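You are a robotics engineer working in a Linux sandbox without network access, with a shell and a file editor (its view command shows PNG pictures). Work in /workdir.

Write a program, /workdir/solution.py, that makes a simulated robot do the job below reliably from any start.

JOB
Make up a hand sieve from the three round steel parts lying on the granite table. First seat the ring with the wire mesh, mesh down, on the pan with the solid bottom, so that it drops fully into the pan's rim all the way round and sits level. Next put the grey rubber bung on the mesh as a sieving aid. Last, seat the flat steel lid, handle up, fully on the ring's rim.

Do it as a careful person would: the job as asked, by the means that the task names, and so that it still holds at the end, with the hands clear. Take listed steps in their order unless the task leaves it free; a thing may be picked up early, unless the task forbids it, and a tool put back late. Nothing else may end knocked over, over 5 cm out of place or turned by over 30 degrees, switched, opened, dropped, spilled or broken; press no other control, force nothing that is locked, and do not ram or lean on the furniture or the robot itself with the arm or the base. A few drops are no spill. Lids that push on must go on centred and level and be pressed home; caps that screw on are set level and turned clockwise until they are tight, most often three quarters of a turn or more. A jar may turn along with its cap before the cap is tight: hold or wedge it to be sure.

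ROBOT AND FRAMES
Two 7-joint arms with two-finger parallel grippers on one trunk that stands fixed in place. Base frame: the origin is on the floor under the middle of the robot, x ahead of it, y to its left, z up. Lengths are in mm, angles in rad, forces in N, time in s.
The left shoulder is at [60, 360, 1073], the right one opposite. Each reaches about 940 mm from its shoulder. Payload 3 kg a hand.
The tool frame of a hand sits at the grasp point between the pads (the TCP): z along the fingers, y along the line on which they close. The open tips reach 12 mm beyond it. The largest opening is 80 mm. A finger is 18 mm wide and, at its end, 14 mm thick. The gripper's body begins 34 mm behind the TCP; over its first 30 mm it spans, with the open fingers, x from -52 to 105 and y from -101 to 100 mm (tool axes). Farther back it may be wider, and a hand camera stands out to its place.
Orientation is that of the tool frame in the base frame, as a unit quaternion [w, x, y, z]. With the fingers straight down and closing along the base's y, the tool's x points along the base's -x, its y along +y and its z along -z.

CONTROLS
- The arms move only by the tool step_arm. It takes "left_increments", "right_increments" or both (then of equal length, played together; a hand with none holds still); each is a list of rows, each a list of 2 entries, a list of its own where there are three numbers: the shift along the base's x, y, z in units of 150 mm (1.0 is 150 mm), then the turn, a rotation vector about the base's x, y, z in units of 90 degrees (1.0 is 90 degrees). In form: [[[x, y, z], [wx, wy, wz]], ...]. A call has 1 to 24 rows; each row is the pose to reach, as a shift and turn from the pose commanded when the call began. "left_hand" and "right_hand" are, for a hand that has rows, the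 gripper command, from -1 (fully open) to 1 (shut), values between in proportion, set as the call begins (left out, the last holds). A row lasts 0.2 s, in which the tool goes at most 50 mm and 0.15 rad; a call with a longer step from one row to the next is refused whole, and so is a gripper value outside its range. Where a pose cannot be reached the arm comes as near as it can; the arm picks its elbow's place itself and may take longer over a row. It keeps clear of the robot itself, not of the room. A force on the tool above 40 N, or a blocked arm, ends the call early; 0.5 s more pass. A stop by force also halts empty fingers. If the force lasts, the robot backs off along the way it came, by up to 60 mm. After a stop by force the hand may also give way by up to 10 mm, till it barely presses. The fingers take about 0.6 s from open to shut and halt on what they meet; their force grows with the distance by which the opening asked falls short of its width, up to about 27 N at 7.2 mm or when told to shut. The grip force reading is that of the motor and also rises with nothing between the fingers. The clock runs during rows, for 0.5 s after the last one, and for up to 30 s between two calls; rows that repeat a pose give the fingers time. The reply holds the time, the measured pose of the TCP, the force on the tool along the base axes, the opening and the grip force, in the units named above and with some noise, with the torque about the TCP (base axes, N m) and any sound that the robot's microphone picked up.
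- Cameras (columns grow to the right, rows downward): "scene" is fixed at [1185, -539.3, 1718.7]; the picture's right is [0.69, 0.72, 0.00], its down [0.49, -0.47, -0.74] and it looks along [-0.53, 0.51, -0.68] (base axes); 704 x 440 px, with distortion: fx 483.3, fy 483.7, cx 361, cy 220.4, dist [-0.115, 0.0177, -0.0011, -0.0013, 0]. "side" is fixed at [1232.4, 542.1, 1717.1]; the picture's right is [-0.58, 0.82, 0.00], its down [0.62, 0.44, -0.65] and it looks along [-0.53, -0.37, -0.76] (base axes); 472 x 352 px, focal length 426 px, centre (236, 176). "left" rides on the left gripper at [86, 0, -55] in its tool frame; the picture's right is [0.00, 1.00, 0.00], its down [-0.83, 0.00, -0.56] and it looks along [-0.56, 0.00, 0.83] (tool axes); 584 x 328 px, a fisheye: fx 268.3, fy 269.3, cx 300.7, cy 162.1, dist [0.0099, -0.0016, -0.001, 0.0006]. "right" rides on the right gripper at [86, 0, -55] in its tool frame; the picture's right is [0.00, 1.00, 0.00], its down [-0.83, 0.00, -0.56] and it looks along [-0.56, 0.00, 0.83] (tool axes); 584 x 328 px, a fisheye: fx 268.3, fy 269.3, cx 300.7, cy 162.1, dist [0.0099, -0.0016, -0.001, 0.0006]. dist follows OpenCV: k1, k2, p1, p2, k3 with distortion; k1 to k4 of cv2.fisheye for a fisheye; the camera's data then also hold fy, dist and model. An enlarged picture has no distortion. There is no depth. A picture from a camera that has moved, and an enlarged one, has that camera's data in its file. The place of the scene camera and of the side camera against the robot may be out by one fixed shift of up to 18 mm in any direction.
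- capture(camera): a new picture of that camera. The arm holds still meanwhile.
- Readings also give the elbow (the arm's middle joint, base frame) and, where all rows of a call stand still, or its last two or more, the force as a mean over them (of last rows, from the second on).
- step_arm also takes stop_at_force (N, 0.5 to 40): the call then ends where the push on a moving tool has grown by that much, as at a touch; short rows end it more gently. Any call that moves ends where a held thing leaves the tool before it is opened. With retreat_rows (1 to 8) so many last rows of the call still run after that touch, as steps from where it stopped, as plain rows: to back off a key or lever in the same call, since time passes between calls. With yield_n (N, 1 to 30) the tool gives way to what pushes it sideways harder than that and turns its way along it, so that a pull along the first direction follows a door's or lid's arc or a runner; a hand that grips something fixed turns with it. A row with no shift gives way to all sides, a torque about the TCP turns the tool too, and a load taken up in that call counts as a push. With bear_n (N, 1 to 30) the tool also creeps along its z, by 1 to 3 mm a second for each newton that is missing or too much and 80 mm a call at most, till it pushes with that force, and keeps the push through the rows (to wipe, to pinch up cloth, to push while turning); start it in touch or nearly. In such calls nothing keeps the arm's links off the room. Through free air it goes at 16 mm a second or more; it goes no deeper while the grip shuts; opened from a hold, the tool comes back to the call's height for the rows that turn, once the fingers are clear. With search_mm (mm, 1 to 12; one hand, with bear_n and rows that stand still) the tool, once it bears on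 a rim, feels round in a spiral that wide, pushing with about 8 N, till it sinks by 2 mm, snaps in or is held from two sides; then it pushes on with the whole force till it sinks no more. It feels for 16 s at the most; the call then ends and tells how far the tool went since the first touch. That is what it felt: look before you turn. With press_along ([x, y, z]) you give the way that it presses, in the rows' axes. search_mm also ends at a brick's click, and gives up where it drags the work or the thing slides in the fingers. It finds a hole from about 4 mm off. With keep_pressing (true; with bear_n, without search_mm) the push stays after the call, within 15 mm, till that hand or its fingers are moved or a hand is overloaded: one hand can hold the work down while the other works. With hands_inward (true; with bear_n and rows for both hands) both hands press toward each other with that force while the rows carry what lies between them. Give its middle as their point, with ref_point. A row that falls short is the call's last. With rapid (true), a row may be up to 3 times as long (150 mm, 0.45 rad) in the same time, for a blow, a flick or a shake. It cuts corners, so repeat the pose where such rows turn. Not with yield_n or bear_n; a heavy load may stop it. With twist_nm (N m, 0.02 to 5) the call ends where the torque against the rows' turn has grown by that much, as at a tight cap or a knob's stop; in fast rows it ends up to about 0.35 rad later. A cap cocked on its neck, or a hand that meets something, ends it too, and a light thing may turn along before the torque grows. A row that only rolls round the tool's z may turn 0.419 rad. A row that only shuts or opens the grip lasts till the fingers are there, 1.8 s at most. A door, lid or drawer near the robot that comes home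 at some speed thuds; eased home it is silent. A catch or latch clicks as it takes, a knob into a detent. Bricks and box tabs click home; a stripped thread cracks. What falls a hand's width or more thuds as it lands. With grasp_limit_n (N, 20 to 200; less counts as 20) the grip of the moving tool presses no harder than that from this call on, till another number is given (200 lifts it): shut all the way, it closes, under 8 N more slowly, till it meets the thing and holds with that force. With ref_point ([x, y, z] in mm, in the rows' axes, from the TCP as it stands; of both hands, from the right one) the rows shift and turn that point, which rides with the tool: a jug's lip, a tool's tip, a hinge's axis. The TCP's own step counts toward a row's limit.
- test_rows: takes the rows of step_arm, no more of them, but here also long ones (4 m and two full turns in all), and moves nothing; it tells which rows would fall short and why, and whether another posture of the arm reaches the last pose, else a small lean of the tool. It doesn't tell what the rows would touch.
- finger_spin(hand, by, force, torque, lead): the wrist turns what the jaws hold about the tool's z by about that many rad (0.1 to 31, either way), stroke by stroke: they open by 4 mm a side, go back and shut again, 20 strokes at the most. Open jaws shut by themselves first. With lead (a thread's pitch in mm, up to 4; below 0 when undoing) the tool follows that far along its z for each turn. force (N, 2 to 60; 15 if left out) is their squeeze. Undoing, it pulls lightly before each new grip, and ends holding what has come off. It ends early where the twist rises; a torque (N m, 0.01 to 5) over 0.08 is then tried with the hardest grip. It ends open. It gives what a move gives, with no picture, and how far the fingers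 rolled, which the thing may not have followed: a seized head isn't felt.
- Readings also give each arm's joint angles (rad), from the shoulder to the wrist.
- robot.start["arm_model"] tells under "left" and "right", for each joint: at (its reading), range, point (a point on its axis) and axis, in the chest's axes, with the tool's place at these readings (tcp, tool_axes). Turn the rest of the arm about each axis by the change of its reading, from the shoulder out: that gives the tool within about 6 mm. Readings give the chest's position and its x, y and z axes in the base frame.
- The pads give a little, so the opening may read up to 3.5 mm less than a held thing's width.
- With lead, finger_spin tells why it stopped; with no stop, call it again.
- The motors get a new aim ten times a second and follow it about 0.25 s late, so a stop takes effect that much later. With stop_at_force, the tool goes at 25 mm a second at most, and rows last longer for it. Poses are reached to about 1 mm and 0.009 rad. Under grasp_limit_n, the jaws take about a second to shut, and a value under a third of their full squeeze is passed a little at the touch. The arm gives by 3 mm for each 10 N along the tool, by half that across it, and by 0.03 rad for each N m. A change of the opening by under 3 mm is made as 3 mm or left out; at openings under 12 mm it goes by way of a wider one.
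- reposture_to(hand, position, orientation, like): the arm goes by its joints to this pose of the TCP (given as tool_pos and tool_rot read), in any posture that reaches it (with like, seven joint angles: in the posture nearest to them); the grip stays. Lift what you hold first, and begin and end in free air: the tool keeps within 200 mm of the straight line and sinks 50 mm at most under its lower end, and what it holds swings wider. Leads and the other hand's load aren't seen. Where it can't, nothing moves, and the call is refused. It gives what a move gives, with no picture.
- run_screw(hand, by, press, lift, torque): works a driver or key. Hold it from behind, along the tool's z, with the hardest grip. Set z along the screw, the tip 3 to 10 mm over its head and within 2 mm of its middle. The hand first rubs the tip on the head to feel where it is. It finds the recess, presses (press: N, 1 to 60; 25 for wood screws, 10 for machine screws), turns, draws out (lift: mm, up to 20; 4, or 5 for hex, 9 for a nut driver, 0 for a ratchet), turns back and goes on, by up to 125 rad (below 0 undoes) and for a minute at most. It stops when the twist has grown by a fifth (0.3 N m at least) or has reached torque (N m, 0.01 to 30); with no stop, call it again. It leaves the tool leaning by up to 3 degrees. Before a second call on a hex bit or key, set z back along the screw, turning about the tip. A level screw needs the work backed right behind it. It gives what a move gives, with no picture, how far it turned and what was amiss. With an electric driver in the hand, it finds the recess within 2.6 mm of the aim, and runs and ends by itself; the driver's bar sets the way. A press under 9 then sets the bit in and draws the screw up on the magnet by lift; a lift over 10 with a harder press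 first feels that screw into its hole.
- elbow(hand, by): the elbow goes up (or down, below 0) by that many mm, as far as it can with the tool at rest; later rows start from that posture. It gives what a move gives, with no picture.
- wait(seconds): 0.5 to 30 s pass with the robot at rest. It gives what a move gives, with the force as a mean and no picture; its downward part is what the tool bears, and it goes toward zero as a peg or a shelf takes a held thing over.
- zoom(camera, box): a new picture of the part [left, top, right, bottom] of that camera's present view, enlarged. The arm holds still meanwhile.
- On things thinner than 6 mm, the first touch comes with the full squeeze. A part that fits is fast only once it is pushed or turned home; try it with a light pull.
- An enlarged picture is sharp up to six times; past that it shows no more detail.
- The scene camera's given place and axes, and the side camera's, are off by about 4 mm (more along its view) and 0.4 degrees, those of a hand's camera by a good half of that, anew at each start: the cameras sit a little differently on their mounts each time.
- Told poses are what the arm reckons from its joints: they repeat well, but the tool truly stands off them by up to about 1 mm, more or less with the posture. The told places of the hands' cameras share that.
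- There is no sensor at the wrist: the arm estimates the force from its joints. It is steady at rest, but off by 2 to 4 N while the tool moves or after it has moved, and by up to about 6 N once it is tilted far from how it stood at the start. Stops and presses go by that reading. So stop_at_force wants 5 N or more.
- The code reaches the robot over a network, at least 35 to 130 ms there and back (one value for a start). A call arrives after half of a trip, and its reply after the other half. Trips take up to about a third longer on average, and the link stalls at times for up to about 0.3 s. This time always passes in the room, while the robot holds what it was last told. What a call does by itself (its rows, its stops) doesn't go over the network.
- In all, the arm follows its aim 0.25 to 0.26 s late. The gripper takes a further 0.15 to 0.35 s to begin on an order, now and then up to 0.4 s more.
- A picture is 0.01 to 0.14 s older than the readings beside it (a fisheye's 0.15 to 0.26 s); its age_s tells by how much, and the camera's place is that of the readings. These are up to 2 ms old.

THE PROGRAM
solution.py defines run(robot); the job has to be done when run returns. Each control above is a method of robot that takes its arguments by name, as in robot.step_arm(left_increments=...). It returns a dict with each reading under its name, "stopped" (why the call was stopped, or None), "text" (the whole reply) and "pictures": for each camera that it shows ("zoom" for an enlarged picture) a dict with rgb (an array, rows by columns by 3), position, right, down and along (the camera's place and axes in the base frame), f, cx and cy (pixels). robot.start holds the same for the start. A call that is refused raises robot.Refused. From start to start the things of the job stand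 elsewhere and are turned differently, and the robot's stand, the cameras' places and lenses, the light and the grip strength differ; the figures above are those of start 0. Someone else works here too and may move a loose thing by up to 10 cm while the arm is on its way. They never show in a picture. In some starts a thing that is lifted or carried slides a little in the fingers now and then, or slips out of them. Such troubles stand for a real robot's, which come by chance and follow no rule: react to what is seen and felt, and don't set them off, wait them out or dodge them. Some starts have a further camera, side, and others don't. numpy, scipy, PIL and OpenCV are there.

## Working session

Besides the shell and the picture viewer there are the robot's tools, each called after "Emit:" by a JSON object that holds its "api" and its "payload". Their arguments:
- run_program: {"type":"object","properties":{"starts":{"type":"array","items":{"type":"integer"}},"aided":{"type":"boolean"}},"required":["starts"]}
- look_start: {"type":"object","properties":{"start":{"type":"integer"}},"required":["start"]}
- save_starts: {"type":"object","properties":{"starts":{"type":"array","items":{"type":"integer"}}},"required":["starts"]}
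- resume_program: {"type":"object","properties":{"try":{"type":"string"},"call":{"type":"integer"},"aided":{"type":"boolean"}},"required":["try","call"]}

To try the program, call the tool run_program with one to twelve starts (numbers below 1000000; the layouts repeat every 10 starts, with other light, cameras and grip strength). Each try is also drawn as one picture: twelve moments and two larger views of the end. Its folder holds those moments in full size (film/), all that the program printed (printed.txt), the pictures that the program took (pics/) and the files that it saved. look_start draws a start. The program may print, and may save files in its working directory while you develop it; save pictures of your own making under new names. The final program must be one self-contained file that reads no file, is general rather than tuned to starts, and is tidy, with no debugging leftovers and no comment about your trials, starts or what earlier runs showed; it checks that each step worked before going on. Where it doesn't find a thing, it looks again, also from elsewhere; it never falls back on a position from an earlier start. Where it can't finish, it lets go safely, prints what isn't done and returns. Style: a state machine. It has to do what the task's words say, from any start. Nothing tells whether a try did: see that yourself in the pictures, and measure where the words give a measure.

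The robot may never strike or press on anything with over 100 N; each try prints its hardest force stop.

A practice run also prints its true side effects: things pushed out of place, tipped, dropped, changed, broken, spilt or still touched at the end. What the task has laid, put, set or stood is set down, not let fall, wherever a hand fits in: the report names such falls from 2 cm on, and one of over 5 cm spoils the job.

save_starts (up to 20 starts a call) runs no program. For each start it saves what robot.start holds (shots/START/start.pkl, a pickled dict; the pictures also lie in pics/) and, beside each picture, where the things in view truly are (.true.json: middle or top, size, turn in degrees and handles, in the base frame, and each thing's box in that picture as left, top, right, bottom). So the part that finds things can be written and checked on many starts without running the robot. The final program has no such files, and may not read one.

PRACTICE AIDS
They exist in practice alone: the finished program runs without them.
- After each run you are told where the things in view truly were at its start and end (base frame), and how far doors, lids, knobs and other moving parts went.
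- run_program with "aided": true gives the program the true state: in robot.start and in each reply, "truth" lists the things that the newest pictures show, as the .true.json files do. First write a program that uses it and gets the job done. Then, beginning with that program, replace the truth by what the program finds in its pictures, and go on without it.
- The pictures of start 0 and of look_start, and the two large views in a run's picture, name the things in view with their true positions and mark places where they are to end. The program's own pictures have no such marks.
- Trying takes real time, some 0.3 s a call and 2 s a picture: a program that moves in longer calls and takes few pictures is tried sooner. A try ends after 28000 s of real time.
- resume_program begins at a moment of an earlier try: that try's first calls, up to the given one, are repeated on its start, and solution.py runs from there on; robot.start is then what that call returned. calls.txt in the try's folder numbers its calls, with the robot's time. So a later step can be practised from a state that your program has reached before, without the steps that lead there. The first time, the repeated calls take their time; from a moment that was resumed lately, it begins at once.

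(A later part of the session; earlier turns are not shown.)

```bash
cd /workdir && cat dev/job.py; cat dev/spy.py dev/devtail.py dev/build.sh dev/sm.py
```

```text
# ----------------------------------------------------------------------------------- the job

STEPS = {"ring": "seat the mesh ring on the pan", "bung": "put the bung on the mesh",
         "lid": "seat the lid on the ring"}
HELD_WIDTH = {"ring": (2.0, 8.0), "bung": (12.0, 28.0), "lid": (1.5, 7.0)}
WIDE_OPEN = 80.0
TRAVEL_HEIGHT = 250.0
MAX_SETBACKS = 5
MAX_VISITS = 10

# Where the left camera looks over the table from: x, y, yaw and pitch. The right one mirrors it.
SURVEY_POSTS = ((520.0, 230.0, 0.0, 0.49), (600.0, 420.0, -0.4, 0.35),
                (680.0, 190.0, 0.0, 0.15), (450.0, 330.0, 0.2, 0.5))


class State(Enum):
    """The states of the job, each named after the method of Job that carries it out."""
    SURVEY = "survey"
    APPROACH = "approach"
    GRASP = "grasp"
    SIGHT = "sight"
    ALIGN = "align"
    SEAT = "seat"
    PLACE = "place"
    RELEASE = "release"
    VERIFY = "verify"
    RECOVER = "recover"
    END = "end"


def survey_post(hand, x, y, yaw, pitch):
    return camera_post(np.array([x, SIDE[hand] * y, 1250.0]), SIDE[hand] * yaw, pitch)


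class Job:
    """The state machine. Each state's method does its work and returns the next state."""

    def __init__(self, robot):
        self.arms, self.scene = Arms(robot), Scene()
        self.todo = list(STEPS)
        self.setbacks, self.visits, self.failed = 0, [], []
        self.plan = None
        self.load = None         # the held part's pose in the tool frame
        self.watch_view = None   # the other hand's plain view from its watch post
        self.base_seen = None    # the base's pose as measured from there, by its rim
        self.foot_seen = None    # the pan's pose as measured from there, by its foot

    @property
    def kind(self):
        return self.todo[0]

    @property
    def base(self):
        return self.scene.parts[BASE[self.kind]]

    def run(self):
        state = State.SURVEY
        while state is not State.END:
            self.visits.append(state)
            try:
                if self.visits.count(state) > MAX_VISITS:
                    raise Setback("repeated corrections did not settle it")
                state = getattr(self, state.value)()
            except Setback as setback:
                print(f"Setback with the {self.kind} ({state.value}): {setback}")
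                state = State.RECOVER
        print("Not done: " + "; ".join(STEPS[kind] for kind in self.todo) if self.todo
              else "The hand sieve is made up.")

    # ---- states

    def survey(self):
        """Look over the table, from further posts if need be, for the part at hand and its base."""
        scene = self.scene
        for index in range(len(SURVEY_POSTS)):
            post = SURVEY_POSTS[(index + self.setbacks // 2) % len(SURVEY_POSTS)]
            self.travel({hand: survey_post(hand, *post) for hand in HANDS}, dict.fromkeys(HANDS, WIDE_OPEN))
            views = {hand: self.arms.look(hand, calibrate=True) for hand in HANDS}
            for kind in sorted(("ring", "pan", "lid"), key=lambda kind: kind != self.kind):
                scene.find_round(kind, views.values(), fallen=kind == self.kind and self.setbacks > 0)
            if "pan" not in scene.parts or "ring" not in scene.parts:
                continue
            if "ring" not in self.todo and not scene.is_seated("ring"):
                self.todo.insert(0, "ring")
            if self.kind == "bung" and self.bung_on_mesh(views):
                self.todo.remove("bung")
            if "bung" in self.todo:
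                self.find_bung(views, scene.parts["pan"].pos, 600.0)
            for view in views.values():
                scene.map_clutter(view)
            if self.kind in scene.parts:
                return State.APPROACH
        raise Setback("it is nowhere to be seen, or its base isn't")

    def approach(self):
        """Hover over the part and look at it closely. If that changes the plan, hover anew."""
        if self.kind not in self.scene.parts:
            return State.SURVEY
        planner = Planner(self.scene, self.kind, self.failed)
        rough = planner.best_plan(self.arms.aim)
        hand, watcher = rough.hand, OTHER[rough.hand]
        post = (watch_post(watcher, self.base) if crowding(hand, rough.pick, self.base) < 40.0
                else survey_post(watcher, *SURVEY_POSTS[-1]).shifted((-50.0, SIDE[watcher] * 120.0, 0.0)))
        hover = rough.pick.shifted(UP * LOOK_RISE[self.kind])
        self.travel({hand: hover, watcher: post}, {hand: OPENING[self.kind], watcher: WIDE_OPEN})
        view = self.arms.look(hand)
        if not (self.find_bung({hand: view}, self.scene.parts["bung"].pos, 130.0) if self.kind == "bung"
                else self.scene.find_round(self.kind, [view])):
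            raise Setback("it is no longer where it was seen")
        self.scene.map_clutter(view)
        self.plan = planner.best_plan(self.arms.aim)
        settled = (self.plan.hand == hand and flat_distance(self.plan.pick.pos, hover.pos) < 45.0
                   and angle_between(self.plan.pick, hover) < 0.45)
        return State.GRASP if settled else State.APPROACH

    def grasp(self):
        """Feel down to the part and shut the fingers on it."""
        arms, kind, hand, pick = self.arms, self.kind, self.plan.hand, self.plan.pick
        arms.move(hand, pick.at_height(arms.aim[hand].pos[2] - 20.0), pick.shifted(UP * 45.0), step=25.0)
        if arms.feel(hand, pick.shifted(UP * 6.0), 5.0, 10.0):
            raise Setback("the hand met something on its way down")
        # The fingertips rest on the lid, so that the pads take the handle as deep as they can.
        arms.feel(hand, pick.shifted(-UP * (7.0 if kind == "lid" else 0.0)), 1.2, 6.0)
        arms.set_fingers(hand, 0.0)
        self.load = self.plan.grip.inverse()
        self.check_hold()
        return State.SIGHT

    def sight(self):
        """Hold the part beside its base while the other hand measures both, then bring it over."""
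        arms, scene, kind, hand = self.arms, self.scene, self.kind, self.plan.hand
        planner, watcher, expected = Planner(scene, kind, self.failed), OTHER[hand], self.base
        over = self.plan.drop.shifted(UP * CARRY_RISE[kind])
        side = SIDE[hand] * math.pi / 2
        way = side + np.clip(wrap(bearing(self.plan.pick.to_base(self.load.pos) - expected.pos) - side), -0.3, 0.3)
        beside = expected.pos + (RADIUS["pan"] + RADIUS[kind] + 25.0) * heading(way)
        shift = (beside - over.to_base(self.load.pos)) * (1, 1, 0)
        self.carry(over.shifted(shift))
        self.travel({watcher: watch_post(watcher, expected)})
        scene.parts[kind] = self.held()
        self.watch_view = arms.look(watcher)
        if not scene.find_round(BASE[kind], [self.watch_view]):
            raise Setback(f"the {BASE[kind]} is no longer where it was seen")
        drop = planner.best_drop(hand, self.plan.grip, arms.aim[hand])
        if drop is None:
            raise Setback(f"the {BASE[kind]} is out of reach with this grip")
        self.plan = Plan(hand, self.plan.grip, self.plan.pick, drop[1])
        if flat_distance(self.base.pos, expected.pos) > 25.0:
            return State.SIGHT
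        if kind != "bung":
            self.measure_base()
            self.measure_sag()
        self.carry(self.plan.drop.shifted(UP * CARRY_RISE[kind]))
        return State.PLACE if kind == "bung" else State.ALIGN

    def align(self):
        """Measure the held part against the rim below, and correct the hand's pose for it."""
        arms, kind, hand = self.arms, self.kind, self.plan.hand
        part = self.measure(self.held())
        self.load = arms.aim[hand].inverse() @ part
        if self.base_seen is None:
            return State.SIGHT
        if angle_between(self.seat_pose(0.0), self.plan.drop) > 0.4:
            raise Setback("it hangs askew in the fingers")
        offset, gap = seat_error(kind, part, self.base_seen)
        tilt = (self.base_seen.inverse() @ part).tilt
        if offset < 1.5 and tilt < 0.015 and gap < SKIRT_DEPTH + 10.0:
            return State.SEAT
        rise = SKIRT_DEPTH + 5.0 if offset < 10.0 and tilt < 0.04 else CARRY_RISE[kind]
        arms.move(hand, self.seat_pose(rise), step=12.0, pivot=self.load.pos)
        self.check_hold()
        return State.ALIGN

    def seat(self):
        """Lower the part until it bears. If it then rides on the rim, lift it off for another go."""
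        arms, hand = self.arms, self.plan.hand
        arms.move(hand, self.seat_pose(SKIRT_DEPTH + 3.0))
        arms.feel(hand, self.seat_pose(-5.0), 1.5, 7.0)
        part = self.measure(self.held())
        self.load = arms.aim[hand].inverse() @ part
        if self.base_seen is not None and self.sits(part, 5.0):
            return State.RELEASE
        self.check_hold()
        arms.move(hand, arms.aim[hand].shifted(UP * (SKIRT_DEPTH + 10.0)), step=10.0)
        return State.ALIGN

    def place(self):
        """Lower the bung until it stands on the mesh."""
        arms, hand, drop = self.arms, self.plan.hand, self.plan.drop
        arms.move(hand, drop.shifted(UP * 30.0), step=15.0)
        arms.feel(hand, drop.shifted(UP * 6.0), 4.0, 8.0) or arms.feel(hand, drop.shifted(-UP * 8.0), 1.5, 6.0)
        if arms.aim[hand].pos[2] > drop.pos[2] + 15.0:
            raise Setback("the hand met something on its way down")
        return State.RELEASE

    def release(self):
        hand = self.plan.hand
        self.scene.parts[self.kind] = self.held()
        self.let_go()
        self.travel({hand: watch_post(hand, self.base)})
        return State.VERIFY

    def verify(self):
        """With the hands clear, see that the part lies as it should."""
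        scene, kind = self.scene, self.kind
        if kind == "bung":
            if not self.bung_on_mesh({hand: self.arms.look(hand) for hand in HANDS}):
                raise Setback("it does not show on the mesh")
        else:
            part = self.measure(scene.parts[kind])
            if self.base_seen is None or not self.sits(part, 3.5):
                raise Setback("it does not sit fully in the rim")
            scene.record(kind, part)
        self.todo.pop(0)
        self.visits, self.failed, self.plan = [], [], None
        return State.APPROACH if self.todo else State.END

    def recover(self):
        """Set down what is still held, get the hands clear, and start over unless it is hopeless."""
        self.setbacks += 1
        self.visits = []
        if self.plan:
            self.failed.append(self.arms.aim[self.plan.hand])
        for action in self.carry_back, self.set_down, self.let_go:
            try:
                if self.load is not None:
                    action()
            except Setback as setback:
                print(f"While letting go of the {self.kind}: {setback}")
        self.scene.parts.pop(self.kind, None)
        self.plan = self.load = None
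        if self.setbacks < MAX_SETBACKS:
            return State.SURVEY
        for hand in HANDS:
            self.arms.play({hand: self.way_to(hand, survey_post(hand, *SURVEY_POSTS[0]))})
        return State.END

    # ---- helpers

    def way_to(self, hand, goal):
        """An empty hand's route: up, across above everything on the table, and down."""
        start, height = self.arms.aim[hand], self.scene.table_z + TRAVEL_HEIGHT
        goals = [pose.at_height(height) for pose in (start, goal) if pose.pos[2] < height]
        return self.arms.route(hand, goals + [goal])

    def travel(self, goals, openings=None):
        routes = {hand: self.way_to(hand, goal) for hand, goal in goals.items()
                  if openings or np.linalg.norm(goal.pos - self.arms.aim[hand].pos) > 20.0}
        if routes:
            self.arms.follow(routes, openings)

    def find_bung(self, views, middle, radius):
        """Search the views for the bung: where it was last, then standing, then lying anywhere."""
        scene = self.scene
        if "bung" in scene.parts and any(self.confirm_bung(hand, view, scene.parts["bung"].pos)
                                         for hand, view in views.items()):
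            return True
        places = scene.bung_places(middle, radius, 3.0)
        for lying in False, True:
            found = [(sighting, hand) for hand, view in views.items()
                     for sighting in bung_candidates(view, places, lying, scene.without("bung"))]
            for sighting, hand in sorted(found, key=lambda item: -item[0].support)[:3]:
                if self.confirm_bung(hand, views[hand], sighting.pose.pos):
                    return True
        return False

    def confirm_bung(self, hand, view, place):
        """Whether an enlarged view shows the bung near this place."""
        scene = self.scene
        if not view.sees(place[None], scene.without("bung"))[0]:
            return False
        close, nearby = self.arms.enlarge(hand, view, place, 50.0, 20.0), scene.bung_places(place, 16.0, 1.0)
        fits = [fit for lying in (False, True)
                for fit in bung_candidates(close, nearby, lying, scene.without("bung"), count=2)]
        best = max(fits, key=lambda fit: fit.support - 0.05 * fit.pose.tilt, default=None)
        if best is None or best.support < MIN_BUNG_SUPPORT:
            return False
        scene.parts["bung"] = best.pose
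        return True

    def bung_on_mesh(self, views):
        ring = self.scene.parts["ring"]
        for hand, view in views.items():
            patch = patch_on_mesh(self.arms.enlarge(hand, view, ring.pos - UP * 25.0, RADIUS["ring"], 25.0), ring)
            if patch.support >= MIN_PATCH_SUPPORT:
                self.scene.parts["bung"] = patch.pose
                return True
        return False

    def carry(self, goal):
        """Take the part to this tool pose, raised by as much as the part has sagged in the fingers."""
        hand, planner = self.plan.hand, Planner(self.scene, self.kind, [])
        sag = lowest(self.kind, goal @ self.plan.grip.inverse()) - lowest(self.kind, goal @ self.load)
        goal = goal.shifted(UP * max(0.0, sag - 8.0))
        rise = lowest(self.kind, goal @ self.load) - lowest(self.kind, self.held())
        if rise > 8.0:
            self.arms.move(hand, self.arms.aim[hand].shifted(UP * rise), step=18.0)
            self.check_hold()
        self.arms.follow({hand: planner.carrying_route(self.arms, self.plan, goal)})
        self.check_hold()

    def held(self):
        return self.arms.aim[self.plan.hand] @ self.load

    def holds(self):
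        narrowest, widest = HELD_WIDTH[self.kind]
        return narrowest <= self.arms.opening(self.plan.hand) <= widest

    def check_hold(self):
        if not self.holds():
            raise Setback(f"the fingers stand {self.arms.opening(self.plan.hand):.1f} mm apart, not on it")

    def watch(self):
        """The other hand's enlarged view of the base and the space above it."""
        middle = self.base.pos + UP * (HEIGHT[self.kind] - 25.0) / 2
        return self.arms.enlarge(OTHER[self.plan.hand], self.watch_view, middle, 120.0,
                                 (HEIGHT[self.kind] + 105.0) / 2)

    def measure_base(self):
        """Measure the base's rim, and the pan's foot, which stays in sight under the part."""
        view, hidden_by = self.watch(), [(self.kind, self.held())]
        rim = fit_round(view, "rim", self.base, 5, hidden_by)
        if rim.support < MIN_SUPPORT or rim.pose.tilt > 0.03:
            raise Setback(f"the {BASE[self.kind]}'s rim does not show whole and level")
        pan = rim.pose.shifted(self.scene.parts["pan"].pos - self.base.pos)
        self.base_seen, self.foot_seen = rim.pose, fit_round(view, "foot", pan, 2, hidden_by).pose

    def measure_sag(self):
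        """See how the part hangs in the fingers while it is still beside its base."""
        hand, part = self.plan.hand, self.held()
        view = self.arms.enlarge(OTHER[hand], self.watch_view, part.pos - UP * 20.0, 120.0, 45.0)
        self.load = self.arms.aim[hand].inverse() @ self.locate(view, part)

    def locate(self, view, expected):
        fit = refit_held(view, self.kind, expected, self.plan.grip.pos)
        if fit.support < MIN_HELD_SUPPORT:
            raise Setback("it does not show where it should be")
        return fit.pose

    def measure(self, expected):
        """The part's pose as seen from the watch post. Also keeps track of the base, or loses it."""
        view = self.watch()
        part = self.locate(view, expected)
        foot = fit_round(view, "foot", self.foot_seen, 2, [(self.kind, part)])
        if foot.support < 0.7:
            self.base_seen = None
        elif self.base_seen and flat_distance(foot.pose.pos, self.foot_seen.pos) > 0.6:
            self.base_seen = self.base_seen.shifted(foot.pose.pos - self.foot_seen.pos)
            self.foot_seen = foot.pose
        return part

    def sits(self, part, allowed_gap):
        offset, gap = seat_error(self.kind, part, self.base_seen)
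        return offset < 5.0 and gap < allowed_gap

    def seat_pose(self, rise):
        """The tool's pose that holds the part level and centred, this far above its seat."""
        part, base = self.held(), self.base_seen
        rot = tipping(base.axis) @ tipping(part.axis).T @ part.rot
        return Pose(base.to_base(UP * (seat_rise(self.kind) + rise)), rot) @ self.load.inverse()

    def carry_back(self):
        """Bring a part that is still held back over the place that it was taken from."""
        arms, hand, pick = self.arms, self.plan.hand, self.plan.pick
        if self.holds() and arms.aim[hand].pos[2] > pick.pos[2] + 5.0:
            self.carry(pick.at_height(max(self.plan.drop.pos[2], pick.pos[2]) + CARRY_RISE[self.kind]))

    def set_down(self):
        hand = self.plan.hand
        if self.holds():
            self.arms.feel(hand, self.arms.aim[hand].at_height(self.plan.pick.pos[2] - 5.0), 4.0, 7.0)

    def let_go(self):
        hand = self.plan.hand
        self.arms.set_fingers(hand, OPENING[self.kind])
        self.load = None
        self.arms.move(hand, self.arms.aim[hand].shifted(UP * 60.0), step=15.0)


def run(robot):
    Job(robot).run()

# ---- development only
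import json as _json, sys as _sys, time as _time
class Spy:
    def __init__(s,robot):
        s.r=robot; s.start=robot.start; s.Refused=robot.Refused; s.log=open('log.txt','w',buffering=1); s.meta=[]; s.truth={}; s.tag=''; s.last=robot.start; s.n=0
        s.upd(robot.start)
    def upd(s,r):
        for t in r.get('truth') or []: s.truth[t['name']]=t
    def note(s,*a): print(*a,file=s.log)
    def __getattr__(s,name):
        f=getattr(s.r,name)
        def call(**kw):
            try: r=f(**kw)
            except Exception as e:
                s.note('REFUSED',name,e); raise
            s.upd(r); s.n+=1
            if name=='step_arm':
                s.last=r
                for h in ('left','right'):
                    if h+'_increments' in kw:
                        snd=[l for l in r['text'].split('\n') if 'sound' in l or 'heard' in l]
                        s.note(f"#{s.n} t{r['time_s']} {h} n{len(kw[h+'_increments'])} {r[h+'_tool_pos']} {r[h+'_tool_rot']} F{r[h+'_ft_force']} w{r[h+'_gripper_width']} g{r[h+'_gripper_force']} q{r[h+'_joint angles'][3]},{r[h+'_joint angles'][6]}",(r['stopped'] or '')[:110],*snd)
            if name in('capture','zoom'):
                fr=_sys._getframe(1); st=[]
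                while fr: st.append(fr.f_code.co_name); fr=fr.f_back
                tt={t['name']:t for t in r.get('truth') or [] if t['name'] in('test sieve','receiver pan','rubber bung','sieve lid')}
                s.meta.append(dict(n=s.n,kind=name,cam=kw['camera'],tag=s.tag,stack=st[:6],truth=tt,read={k:v for k,v in s.last.items() if k.startswith(('left_','right_'))}))
                _json.dump(s.meta,open('meta.json','w'))
                s.note(f"#{s.n} {name} {kw['camera']} pic{len(s.meta)-1} {s.tag}",' '.join(f"{k.split()[-1]}{[int(x) for x in t['centre']]}t{t['tilt']}" for k,t in tt.items()))
            return r
        return call

# ---- development wrapper
def _fmt(p):
    a=p.axis; return f"({p.pos[0]:.1f},{p.pos[1]:.1f},{p.pos[2]:.1f}|{math.degrees(a[0]):.1f},{math.degrees(a[1]):.1f})"
def run(robot):
    import traceback,pickle
    spy=Spy(robot); job=Job(spy)
    def wrap_state(name):
        f=getattr(job,name)
        def g():
            spy.tag=f'{job.kind}.{name}'; spy.note('==',spy.tag)
            try: r=f()
            except Setback as e:
                spy.note('SETBACK',e)
                if spy.aided: spy.tag='setback'; spy.capture(camera='scene')
                raise
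            if name in('survey','approach','sight','verify'): spy.note('   scene',f'z{job.scene.table_z:.1f}',*[k+_fmt(p) for k,p in job.scene.parts.items()])
            if name=='approach' and job.plan: spy.note('   plan',job.plan.hand,_fmt(job.plan.pick),_fmt(job.plan.drop),f'roll{math.degrees(wrist_roll(job.plan.hand,job.plan.pick)):.0f},{math.degrees(wrist_roll(job.plan.hand,job.plan.drop)):.0f}')
            return r
        setattr(job,name,g)
    spy.aided='truth' in robot.start
    for s in State:
        if s is not State.END: wrap_state(s.value)
    m=job.measure
    def meas(e):
        p=m(e); b=job.base_seen
        spy.note('   measured',_fmt(p),'expected',_fmt(e),'base',b and _fmt(b),b and 'off%.1f gap%.1f'%seat_error(job.kind,p,b)); return p
    job.measure=meas
    global refit_held
    rs=refit_held
    def rs2(v,k,p,pv):
        r=rs(v,k,p,pv)
        if spy.tag.endswith('sight') or r.support<.9: spy.note(f'   refit {r.support:.2f}',_fmt(r.pose),'from',_fmt(p))
        return r
    refit_held=rs2
    global bung_candidates
    bc=bung_candidates
    def bc2(view,places,lying=False,hidden_by=(),count=4):
        r=bc(view,places,lying,hidden_by,count); spy.note('   bung','zoom' if view.fisheye is None else 'plain','lying' if lying else 'up',*[f'{s.support:.2f}{s.pose.pos.round(0).astype(int).tolist()}' for s in r[:3]]); return r
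    bung_candidates=bc2
    global patch_on_mesh,mount_error
    pm,me=patch_on_mesh,mount_error
    def pm2(v,r):
        s=pm(v,r); spy.note(f'   patch {s.support:.2f}',s.pose.pos.round()); return s
    def me2(*a):
        r=me(*a); spy.note('   mount',r[0].round(1),f'{r[1]:.2f}'); return r
    patch_on_mesh,mount_error=pm2,me2
    try: job.run()
    except Exception: traceback.print_exc(); spy.note(traceback.format_exc())
    refit_held=rs; bung_candidates=bc; patch_on_mesh,mount_error=pm,me
#!/bin/sh
cd /workdir/dev
python3 - "$1" <<'P'
import sys
src='\n\n\n'.join(open(f+'.py').read().strip('\n') for f in ('head','vision','motion','scene','plan','job'))+'\n'
open('final.py','w').write(src)
if sys.argv[1]=='dev': src+=open('spy.py').read()+open('devtail.py').read()
open('../solution.py','w').write(src); compile(src,'s','exec'); print(len(src.split('\n')),'lines')
P
# compact summary of runs: sm.py 13 14 ...
import sys,glob,re
for r in sys.argv[1:]:
  for d in sorted(glob.glob(f'/workdir/runs/{int(r):03d}_*')):
    L=open(d+'/log.txt').read().split('\n'); out=[]; last=None
    for l in L:
        if l.startswith('== '):
            k,s=l[3:].split('.')
            if k!=last: out.append('\n   '+k+':'); last=k
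            out.append({'survey':'SURVEY','approach':'ap','grasp':'gr','sight':'si','align':'al','seat':'se','place':'pl','release':'re','verify':'ve','recover':'RECOVER'}[s]); st=s
        elif l.startswith('SETBACK'): out.append('['+l[8:70]+']')
        elif 'measured' in l:
            m=re.search(r'off([\d.]+) gap(-?[\d.]+)',l); out[-1]+=f'({m[1]},{m[2]})' if m else '(lost)'
        elif 'refit' in l: out[-1]+='<'+l.split()[1]+'|'+l.split('|')[1].split(')')[0]+'>'
        elif 'patch' in l: out[-1]+='(p'+l.split()[1]+')'
        elif 'bung zoom up' in l: out[-1]+='<'+(l.split('up')[1].strip()[:4] or '-')+'>'
        elif 'Traceback' in l: out.append('CRASH')
        elif 'sound' in l or 'heard' in l: out.append('{'+l[-50:]+'}')
    print(d.split('/')[-1],*out)
```

Emit:
{"api": "run_program", "payload": {"starts": [10,11,12,13,14,15,16,17], "aided": true}}

```text
start 10: the program ran to its end; ended at 111 s after 69 calls; force stops 0; side effects: none; picture: runs/016_start10/film.png
truly, at the start (base frame, mm): test sieve middle [724.0, 441.0, 900.0], turned 1.0 degrees; pan sieve rim top [777.0, 91.0, 922.0], turned 143.0 degrees; rubber bung middle [673.0, -115.0, 883.0], turned -97.0 degrees; sieve lid middle [728.0, -375.0, 886.0], turned -168.0 degrees; 850 micron sieve rim top [724.0, 441.0, 922.0], turned -83.0 degrees
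truly, at the end (base frame, mm): test sieve middle [777.0, 90.0, 952.0], turned -11.0 degrees; pan sieve rim top [777.0, 91.0, 922.0], turned 143.0 degrees; rubber bung middle [759.0, 79.0, 947.0], turned -97.0 degrees; sieve lid middle [778.0, 90.0, 990.0], turned -90.0 degrees; 850 micron sieve rim top [777.0, 90.0, 974.0], turned -95.0 degrees; screw cap middle [938.0, -120.0, 965.0], turned -97.0 degrees; centrifuge tube middle [945.0, 281.0, 934.0], turned -98.0 degrees; centrifuge tube middle [945.0, 239.0, 934.0], turned -92.0 degrees; centrifuge tube middle [945.0, 323.0, 934.0], turned -93.0 degrees; centrifuge tube middle [945.0, 197.0, 934.0], turned -87.0 degrees; receiver pan middle [777.0, 91.0, 900.0], turned 163.0 degrees; sample jar middle [938.0, -120.0, 920.0], turned -97.0 degrees; measuring cylinder middle [935.0, -240.0, 970.0], turned -86.0 degrees; tube rack middle [945.0, 260.0, 900.0], turned -90.0 degrees; lab spoon middle [920.0, 44.0, 872.0], turned -92.0 degrees; measuring cylinder middle [1020.0, -195.0, 970.0], turned -95.0 degrees
truly, parts that move: blue pedestal top drawer slides from 0 (shut) to 400 (open) mm: 0 at the start, 0 to 0 on the way, 0 at the end; centrifuge start button slides from 0 (shut) to 2 (open) mm: -0 at the start, -0 to -0 on the way, -0 at the end; centrifuge timer knob turns from 0 (shut) to 120 (open) degrees: 0 at the start, 0 to 0 on the way, 0 at the end; blue pedestal second drawer slides from 0 (shut) to 400 (open) mm: 0 at the start, 0 to 0 on the way, 0 at the end; centrifuge speed knob turns from 0 (shut) to 210 (open) degrees: 0 at the start, 0 to 0 on the way, 0 at the end; sieve shaker power switch turns from -7 (shut) to 7 (open) degrees: -7 at the start, -7 to -7 on the way, -7 at the end; sieve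 shaker amplitude knob turns from 0 (shut) to 180 (open) degrees: 0 at the start, 0 to 0 on the way, 0 at the end; sieve shaker timer knob turns from 0 (shut) to 240 (open) degrees: 0 at the start, 0 to 0 on the way, 0 at the end
The hand sieve is made up.

start 11: the program ran to its end; ended at 169 s after 97 calls; force stops 0; side effects: none; picture: runs/016_start11/film.png
truly, at the start (base frame, mm): test sieve middle [750.0, 388.0, 900.0], turned 52.0 degrees; pan sieve rim top [754.0, 18.0, 922.0], turned 84.0 degrees; rubber bung middle [784.0, -171.0, 883.0], turned -138.0 degrees; sieve lid middle [770.0, -320.0, 886.0], turned -180.0 degrees; 850 micron sieve rim top [750.0, 388.0, 922.0], turned -32.0 degrees; receiver pan middle [754.0, 18.0, 900.0], turned 104.0 degrees
truly, at the end (base frame, mm): test sieve middle [754.0, 17.0, 952.0], turned 26.0 degrees; pan sieve rim top [754.0, 18.0, 922.0], turned 84.0 degrees; rubber bung middle [733.0, 6.0, 947.0], turned -123.0 degrees; sieve lid middle [754.0, 17.0, 990.0], turned -45.0 degrees; 850 micron sieve rim top [754.0, 17.0, 974.0], turned -58.0 degrees; screw cap middle [938.0, -120.0, 965.0], turned -97.0 degrees; receiver pan middle [754.0, 18.0, 900.0], turned 104.0 degrees; centrifuge tube middle [945.0, 197.0, 934.0], turned -87.0 degrees; measuring cylinder middle [935.0, -240.0, 970.0], turned -86.0 degrees; centrifuge tube middle [945.0, 239.0, 934.0], turned -92.0 degrees; centrifuge tube middle [945.0, 281.0, 934.0], turned -98.0 degrees; sample jar middle [938.0, -120.0, 920.0], turned -97.0 degrees; centrifuge tube middle [945.0, 323.0, 934.0], turned -93.0 degrees; tube rack middle [945.0, 260.0, 900.0], turned -90.0 degrees
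truly, parts that move: blue pedestal top drawer slides from 0 (shut) to 400 (open) mm: 0 at the start, 0 to 0 on the way, 0 at the end; centrifuge timer knob turns from 0 (shut) to 120 (open) degrees: 0 at the start, 0 to 0 on the way, 0 at the end; centrifuge speed knob turns from 0 (shut) to 210 (open) degrees: 0 at the start, 0 to 0 on the way, 0 at the end; centrifuge start button slides from 0 (shut) to 2 (open) mm: -0 at the start, -0 to -0 on the way, -0 at the end; blue pedestal second drawer slides from 0 (shut) to 400 (open) mm: 0 at the start, 0 to 0 on the way, 0 at the end; sieve shaker power switch turns from -7 (shut) to 7 (open) degrees: -7 at the start, -7 to -7 on the way, -7 at the end; sieve shaker amplitude knob turns from 0 (shut) to 180 (open) degrees: 0 at the start, 0 to 0 on the way, 0 at the end; sieve shaker timer knob turns from 0 (shut) to 240 (open) degrees: 0 at the start, 0 to 0 on the way, 0 at the end
Setback with the ring (sight): stopped in row 6 (left hand): the held thing left the tool; the commanded pose is now the measured one
Setback with the lid (sight): stopped in row 7 (right hand): the held thing left the tool; the commanded pose is now the measured one
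The hand sieve is made up.

start 12: the program ran to its end; ended at 115 s after 70 calls; force stops 0; side effects: none; picture: runs/016_start12/film.png
truly, at the start (base frame, mm): test sieve middle [693.0, 327.0, 900.0], turned -70.0 degrees; pan sieve rim top [693.0, 8.0, 922.0], turned 164.0 degrees; rubber bung middle [701.0, -255.0, 883.0], turned -178.0 degrees; sieve lid middle [715.0, -404.0, 886.0], turned -95.0 degrees; 850 micron sieve rim top [693.0, 327.0, 922.0], turned -154.0 degrees; receiver pan middle [693.0, 8.0, 900.0], turned -176.0 degrees
truly, at the end (base frame, mm): test sieve middle [693.0, 7.0, 952.0], turned -107.0 degrees; pan sieve rim top [693.0, 8.0, 922.0], turned 164.0 degrees; rubber bung middle [695.0, 5.0, 947.0], turned -163.0 degrees; sieve lid middle [694.0, 7.0, 990.0], turned -45.0 degrees; 850 micron sieve rim top [693.0, 7.0, 974.0], turned 169.0 degrees; screw cap middle [888.0, -170.0, 965.0], turned -97.0 degrees; receiver pan middle [693.0, 8.0, 900.0], turned -176.0 degrees; centrifuge tube middle [895.0, 189.0, 934.0], turned -92.0 degrees; centrifuge tube middle [895.0, 147.0, 934.0], turned -87.0 degrees; centrifuge tube middle [895.0, 231.0, 934.0], turned -98.0 degrees; centrifuge tube middle [895.0, 273.0, 934.0], turned -93.0 degrees; measuring cylinder middle [885.0, -290.0, 970.0], turned -86.0 degrees; sample jar middle [888.0, -170.0, 920.0], turned -97.0 degrees; tube rack middle [895.0, 210.0, 900.0], turned -90.0 degrees
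truly, parts that move: blue pedestal top drawer slides from 0 (shut) to 400 (open) mm: 0 at the start, 0 to 0 on the way, 0 at the end; centrifuge timer knob turns from 0 (shut) to 120 (open) degrees: 0 at the start, 0 to 0 on the way, 0 at the end; centrifuge speed knob turns from 0 (shut) to 210 (open) degrees: 0 at the start, 0 to 0 on the way, 0 at the end; centrifuge start button slides from 0 (shut) to 2 (open) mm: -0 at the start, -0 to -0 on the way, -0 at the end; blue pedestal second drawer slides from 0 (shut) to 400 (open) mm: 0 at the start, 0 to 0 on the way, 0 at the end; sieve shaker power switch turns from -7 (shut) to 7 (open) degrees: -7 at the start, -7 to -7 on the way, -7 at the end; sieve shaker amplitude knob turns from 0 (shut) to 180 (open) degrees: 0 at the start, 0 to 0 on the way, 0 at the end; tapped density tester on button slides from 0 (shut) to 2 (open) mm: -0 at the start, -0 to -0 on the way, -0 at the end
The hand sieve is made up.

start 13: the program ran to its end; ended at 141 s after 83 calls; force stops 0; side effects: none; picture: runs/016_start13/film.png
truly, at the start (base frame, mm): test sieve middle [744.0, 403.0, 900.0], turned 25.0 degrees; pan sieve rim top [767.0, 52.0, 922.0], turned -19.0 degrees; rubber bung middle [720.0, -173.0, 883.0], turned -26.0 degrees; sieve lid middle [722.0, -416.0, 886.0], turned 92.0 degrees; 850 micron sieve rim top [744.0, 403.0, 922.0], turned -59.0 degrees; receiver pan middle [767.0, 52.0, 900.0], turned 1.0 degrees
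truly, at the end (base frame, mm): test sieve middle [767.0, 52.0, 952.0], turned 5.0 degrees; pan sieve rim top [767.0, 52.0, 922.0], turned -19.0 degrees; rubber bung middle [728.0, 31.0, 947.0], turned -26.0 degrees; sieve lid middle [766.0, 52.0, 990.0], turned -60.0 degrees; 850 micron sieve rim top [767.0, 52.0, 974.0], turned -79.0 degrees; screw cap middle [938.0, -120.0, 965.0], turned -97.0 degrees; receiver pan middle [767.0, 52.0, 900.0], turned 1.0 degrees; centrifuge tube middle [945.0, 239.0, 934.0], turned -92.0 degrees; centrifuge tube middle [945.0, 197.0, 934.0], turned -87.0 degrees; centrifuge tube middle [945.0, 281.0, 934.0], turned -98.0 degrees; centrifuge tube middle [945.0, 323.0, 934.0], turned -93.0 degrees; measuring cylinder middle [935.0, -240.0, 970.0], turned -86.0 degrees; sample jar middle [938.0, -120.0, 920.0], turned -97.0 degrees; tube rack middle [945.0, 260.0, 900.0], turned -90.0 degrees; lab spoon middle [920.0, 44.0, 872.0], turned -92.0 degrees
truly, parts that move: blue pedestal top drawer slides from 0 (shut) to 400 (open) mm: 0 at the start, 0 to 0 on the way, 0 at the end; centrifuge timer knob turns from 0 (shut) to 120 (open) degrees: 0 at the start, 0 to 0 on the way, 0 at the end; centrifuge start button slides from 0 (shut) to 2 (open) mm: -0 at the start, -0 to -0 on the way, -0 at the end; blue pedestal second drawer slides from 0 (shut) to 400 (open) mm: 0 at the start, 0 to 0 on the way, 0 at the end; centrifuge speed knob turns from 0 (shut) to 210 (open) degrees: 0 at the start, 0 to 0 on the way, 0 at the end; sieve shaker power switch turns from -7 (shut) to 7 (open) degrees: -7 at the start, -7 to -7 on the way, -7 at the end; sieve shaker amplitude knob turns from 0 (shut) to 180 (open) degrees: 0 at the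 start, 0 to 0 on the way, 0 at the end; sieve shaker timer knob turns from 0 (shut) to 240 (open) degrees: 0 at the start, 0 to 0 on the way, 0 at the end
Setback with the ring (grasp): the fingers stand 0.0 mm apart, not on it
The hand sieve is made up.

start 14: the program ran to its end; ended at 142 s after 82 calls; force stops 1, the hardest at 40 N; side effects: none; picture: runs/016_start14/film.png
truly, at the start (base frame, mm): test sieve middle [698.0, 330.0, 900.0], turned -32.0 degrees; pan sieve rim top [695.0, -45.0, 922.0], turned -5.0 degrees; rubber bung middle [633.0, -217.0, 883.0], turned 49.0 degrees; sieve lid middle [720.0, -370.0, 886.0], turned -180.0 degrees; 850 micron sieve rim top [698.0, 330.0, 922.0], turned -116.0 degrees; receiver pan middle [695.0, -45.0, 900.0], turned 15.0 degrees; screw cap middle [888.0, -170.0, 965.0], turned -97.0 degrees
truly, at the end (base frame, mm): test sieve middle [696.0, -46.0, 952.0], turned -66.0 degrees; pan sieve rim top [695.0, -45.0, 922.0], turned -5.0 degrees; rubber bung middle [695.0, -46.0, 947.0], turned 95.0 degrees; sieve lid middle [696.0, -47.0, 990.0], turned 0.0 degrees; 850 micron sieve rim top [696.0, -46.0, 974.0], turned -150.0 degrees; screw cap middle [888.0, -170.0, 965.0], turned -97.0 degrees; receiver pan middle [695.0, -45.0, 900.0], turned 15.0 degrees; centrifuge tube middle [895.0, 147.0, 934.0], turned -87.0 degrees; measuring cylinder middle [885.0, -290.0, 970.0], turned -86.0 degrees; centrifuge tube middle [895.0, 189.0, 934.0], turned -92.0 degrees; centrifuge tube middle [895.0, 231.0, 934.0], turned -98.0 degrees; sample jar middle [888.0, -170.0, 920.0], turned -97.0 degrees; centrifuge tube middle [895.0, 273.0, 934.0], turned -93.0 degrees; tube rack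 middle [895.0, 210.0, 900.0], turned -90.0 degrees
truly, parts that move: blue pedestal top drawer slides from 0 (shut) to 400 (open) mm: 0 at the start, 0 to 0 on the way, 0 at the end; centrifuge timer knob turns from 0 (shut) to 120 (open) degrees: 0 at the start, 0 to 0 on the way, 0 at the end; centrifuge speed knob turns from 0 (shut) to 210 (open) degrees: 0 at the start, 0 to 0 on the way, 0 at the end; centrifuge start button slides from 0 (shut) to 2 (open) mm: -0 at the start, -0 to -0 on the way, -0 at the end; blue pedestal second drawer slides from 0 (shut) to 400 (open) mm: 0 at the start, 0 to 0 on the way, 0 at the end; sieve shaker power switch turns from -7 (shut) to 7 (open) degrees: -7 at the start, -7 to -7 on the way, -7 at the end; sieve shaker timer knob turns from 0 (shut) to 240 (open) degrees: 0 at the start, 0 to 0 on the way, 0 at the end; sieve shaker amplitude knob turns from 0 (shut) to 180 (open) degrees: 0 at the start, 0 to 0 on the way, 0 at the end
Setback with the lid (grasp): the fingers stand 16.5 mm apart, not on it
The hand sieve is made up.

start 15: the program ran to its end; ended at 154 s after 95 calls; force stops 1, the hardest at 40 N; side effects: none; picture: runs/016_start15/film.png
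truly, at the start (base frame, mm): test sieve middle [648.0, 383.0, 900.0], turned -29.0 degrees; pan sieve rim top [664.0, 86.0, 922.0], turned -97.0 degrees; rubber bung middle [726.0, -114.0, 883.0], turned -47.0 degrees; sieve lid middle [647.0, -343.0, 886.0], turned -1.0 degrees; 850 micron sieve rim top [648.0, 383.0, 922.0], turned -113.0 degrees; screw cap middle [838.0, -120.0, 965.0], turned -97.0 degrees; receiver pan middle [664.0, 86.0, 900.0], turned -77.0 degrees; centrifuge tube middle [845.0, 323.0, 934.0], turned -93.0 degrees; measuring cylinder middle [835.0, -240.0, 970.0], turned -86.0 degrees; centrifuge tube middle [845.0, 281.0, 934.0], turned -98.0 degrees; sample jar middle [838.0, -120.0, 920.0], turned -97.0 degrees; centrifuge tube middle [845.0, 239.0, 934.0], turned -92.0 degrees
truly, at the end (base frame, mm): test sieve middle [664.0, 85.0, 952.0], turned -66.0 degrees; pan sieve rim top [664.0, 86.0, 922.0], turned -97.0 degrees; rubber bung middle [663.0, 83.0, 947.0], turned -62.0 degrees; sieve lid middle [664.0, 85.0, 990.0], turned 1.0 degrees; 850 micron sieve rim top [664.0, 85.0, 974.0], turned -150.0 degrees; screw cap middle [838.0, -120.0, 965.0], turned -97.0 degrees; receiver pan middle [664.0, 86.0, 900.0], turned -77.0 degrees; centrifuge tube middle [845.0, 239.0, 934.0], turned -92.0 degrees; centrifuge tube middle [845.0, 281.0, 934.0], turned -98.0 degrees; centrifuge tube middle [845.0, 197.0, 934.0], turned -87.0 degrees; centrifuge tube middle [845.0, 323.0, 934.0], turned -93.0 degrees; sample jar middle [838.0, -120.0, 920.0], turned -97.0 degrees; measuring cylinder middle [835.0, -240.0, 970.0], turned -86.0 degrees; tube rack middle [845.0, 260.0, 900.0], turned -90.0 degrees; lab spoon middle [820.0,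 44.0, 872.0], turned -92.0 degrees
truly, parts that move: blue pedestal top drawer slides from 0 (shut) to 400 (open) mm: 0 at the start, 0 to 0 on the way, 0 at the end; centrifuge timer knob turns from 0 (shut) to 120 (open) degrees: 0 at the start, 0 to 0 on the way, 0 at the end; centrifuge speed knob turns from 0 (shut) to 210 (open) degrees: 0 at the start, 0 to 0 on the way, 0 at the end; centrifuge start button slides from 0 (shut) to 2 (open) mm: -0 at the start, -0 to -0 on the way, -0 at the end; blue pedestal second drawer slides from 0 (shut) to 400 (open) mm: 0 at the start, 0 to 0 on the way, 0 at the end; sieve shaker power switch turns from -7 (shut) to 7 (open) degrees: -7 at the start, -7 to -7 on the way, -7 at the end; sieve shaker timer knob turns from 0 (shut) to 240 (open) degrees: 0 at the start, 0 to 0 on the way, 0 at the end; sieve shaker amplitude knob turns from 0 (shut) to 180 (open) degrees: 0 at the start, 0 to 0 on the way, 0 at the end
Setback with the ring (grasp): the fingers stand 0.0 mm apart, not on it
Setback with the lid (grasp): the fingers stand 16.5 mm apart, not on it
The hand sieve is made up.

start 16: the program ran to its end; ended at 125 s after 75 calls; force stops 0; side effects: none; picture: runs/016_start16/film.png
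truly, at the start (base frame, mm): test sieve middle [740.0, 274.0, 900.0], turned 90.0 degrees; pan sieve rim top [758.0, 41.0, 922.0], turned 160.0 degrees; rubber bung middle [847.0, -120.0, 883.0], turned -18.0 degrees; sieve lid middle [739.0, -317.0, 886.0], turned -24.0 degrees; 850 micron sieve rim top [740.0, 274.0, 922.0], turned 6.0 degrees; receiver pan middle [758.0, 41.0, 900.0], turned -180.0 degrees
truly, at the end (base frame, mm): test sieve middle [759.0, 39.0, 952.0], turned 77.0 degrees; pan sieve rim top [758.0, 41.0, 922.0], turned 160.0 degrees; rubber bung middle [739.0, 29.0, 947.0], turned -93.0 degrees; sieve lid middle [759.0, 38.0, 990.0], turned 0.0 degrees; 850 micron sieve rim top [759.0, 39.0, 974.0], turned -7.0 degrees; screw cap middle [938.0, -120.0, 965.0], turned -97.0 degrees; receiver pan middle [758.0, 41.0, 900.0], turned -180.0 degrees; centrifuge tube middle [945.0, 197.0, 934.0], turned -87.0 degrees; centrifuge tube middle [945.0, 239.0, 934.0], turned -92.0 degrees; centrifuge tube middle [945.0, 281.0, 934.0], turned -98.0 degrees; measuring cylinder middle [935.0, -240.0, 970.0], turned -86.0 degrees; sample jar middle [938.0, -120.0, 920.0], turned -97.0 degrees; centrifuge tube middle [945.0, 323.0, 934.0], turned -93.0 degrees; tube rack middle [945.0, 260.0, 900.0], turned -90.0 degrees
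truly, parts that move: blue pedestal top drawer slides from 0 (shut) to 400 (open) mm: 0 at the start, 0 to 0 on the way, 0 at the end; centrifuge speed knob turns from 0 (shut) to 210 (open) degrees: 0 at the start, 0 to 0 on the way, 0 at the end; centrifuge timer knob turns from 0 (shut) to 120 (open) degrees: 0 at the start, 0 to 0 on the way, 0 at the end; blue pedestal second drawer slides from 0 (shut) to 400 (open) mm: 0 at the start, 0 to 0 on the way, 0 at the end; sieve shaker power switch turns from -7 (shut) to 7 (open) degrees: -7 at the start, -7 to -7 on the way, -7 at the end; sieve shaker amplitude knob turns from 0 (shut) to 180 (open) degrees: 0 at the start, 0 to 0 on the way, 0 at the end; sieve shaker timer knob turns from 0 (shut) to 240 (open) degrees: 0 at the start, 0 to 0 on the way, 0 at the end
The hand sieve is made up.

start 17: the program ran to its end; ended at 120 s after 72 calls; force stops 0; side effects: none; picture: runs/016_start17/film.png
truly, at the start (base frame, mm): test sieve middle [675.0, 390.0, 900.0], turned -79.0 degrees; pan sieve rim top [720.0, 70.0, 922.0], turned 160.0 degrees; rubber bung middle [649.0, -66.0, 883.0], turned -119.0 degrees; sieve lid middle [694.0, -255.0, 886.0], turned 175.0 degrees; 850 micron sieve rim top [675.0, 390.0, 922.0], turned -163.0 degrees; receiver pan middle [720.0, 70.0, 900.0], turned -180.0 degrees; screw cap middle [888.0, -70.0, 965.0], turned -97.0 degrees; sample jar middle [888.0, -70.0, 920.0], turned -97.0 degrees
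truly, at the end (base frame, mm): test sieve middle [720.0, 70.0, 952.0], turned -118.0 degrees; pan sieve rim top [720.0, 70.0, 922.0], turned 160.0 degrees; rubber bung middle [698.0, 51.0, 947.0], turned -90.0 degrees; sieve lid middle [720.0, 70.0, 990.0], turned -45.0 degrees; 850 micron sieve rim top [720.0, 70.0, 974.0], turned 158.0 degrees; screw cap middle [888.0, -70.0, 965.0], turned -97.0 degrees; centrifuge tube middle [895.0, 247.0, 934.0], turned -87.0 degrees; receiver pan middle [720.0, 70.0, 900.0], turned -180.0 degrees; centrifuge tube middle [895.0, 289.0, 934.0], turned -92.0 degrees; measuring cylinder middle [885.0, -190.0, 970.0], turned -86.0 degrees; centrifuge tube middle [895.0, 331.0, 934.0], turned -98.0 degrees; sample jar middle [888.0, -70.0, 920.0], turned -97.0 degrees; centrifuge tube middle [895.0, 373.0, 934.0], turned -93.0 degrees; tube rack middle [895.0, 310.0, 900.0], turned -90.0 degrees; measuring cylinder middle [970.0, -145.0, 970.0], turned -95.0 degrees
truly, parts that move: blue pedestal top drawer slides from 0 (shut) to 400 (open) mm: 0 at the start, 0 to 0 on the way, 0 at the end; centrifuge timer knob turns from 0 (shut) to 120 (open) degrees: 0 at the start, 0 to 0 on the way, 0 at the end; blue pedestal second drawer slides from 0 (shut) to 400 (open) mm: 0 at the start, 0 to 0 on the way, 0 at the end; centrifuge speed knob turns from 0 (shut) to 210 (open) degrees: 0 at the start, 0 to 0 on the way, 0 at the end; sieve shaker power switch turns from -7 (shut) to 7 (open) degrees: -7 at the start, -7 to -7 on the way, -7 at the end; sieve shaker amplitude knob turns from 0 (shut) to 180 (open) degrees: 0 at the start, 0 to 0 on the way, 0 at the end; sieve shaker timer knob turns from 0 (shut) to 240 (open)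 degrees: 0 at the start, 0 to 0 on the way, 0 at the end
The hand sieve is made up.
```

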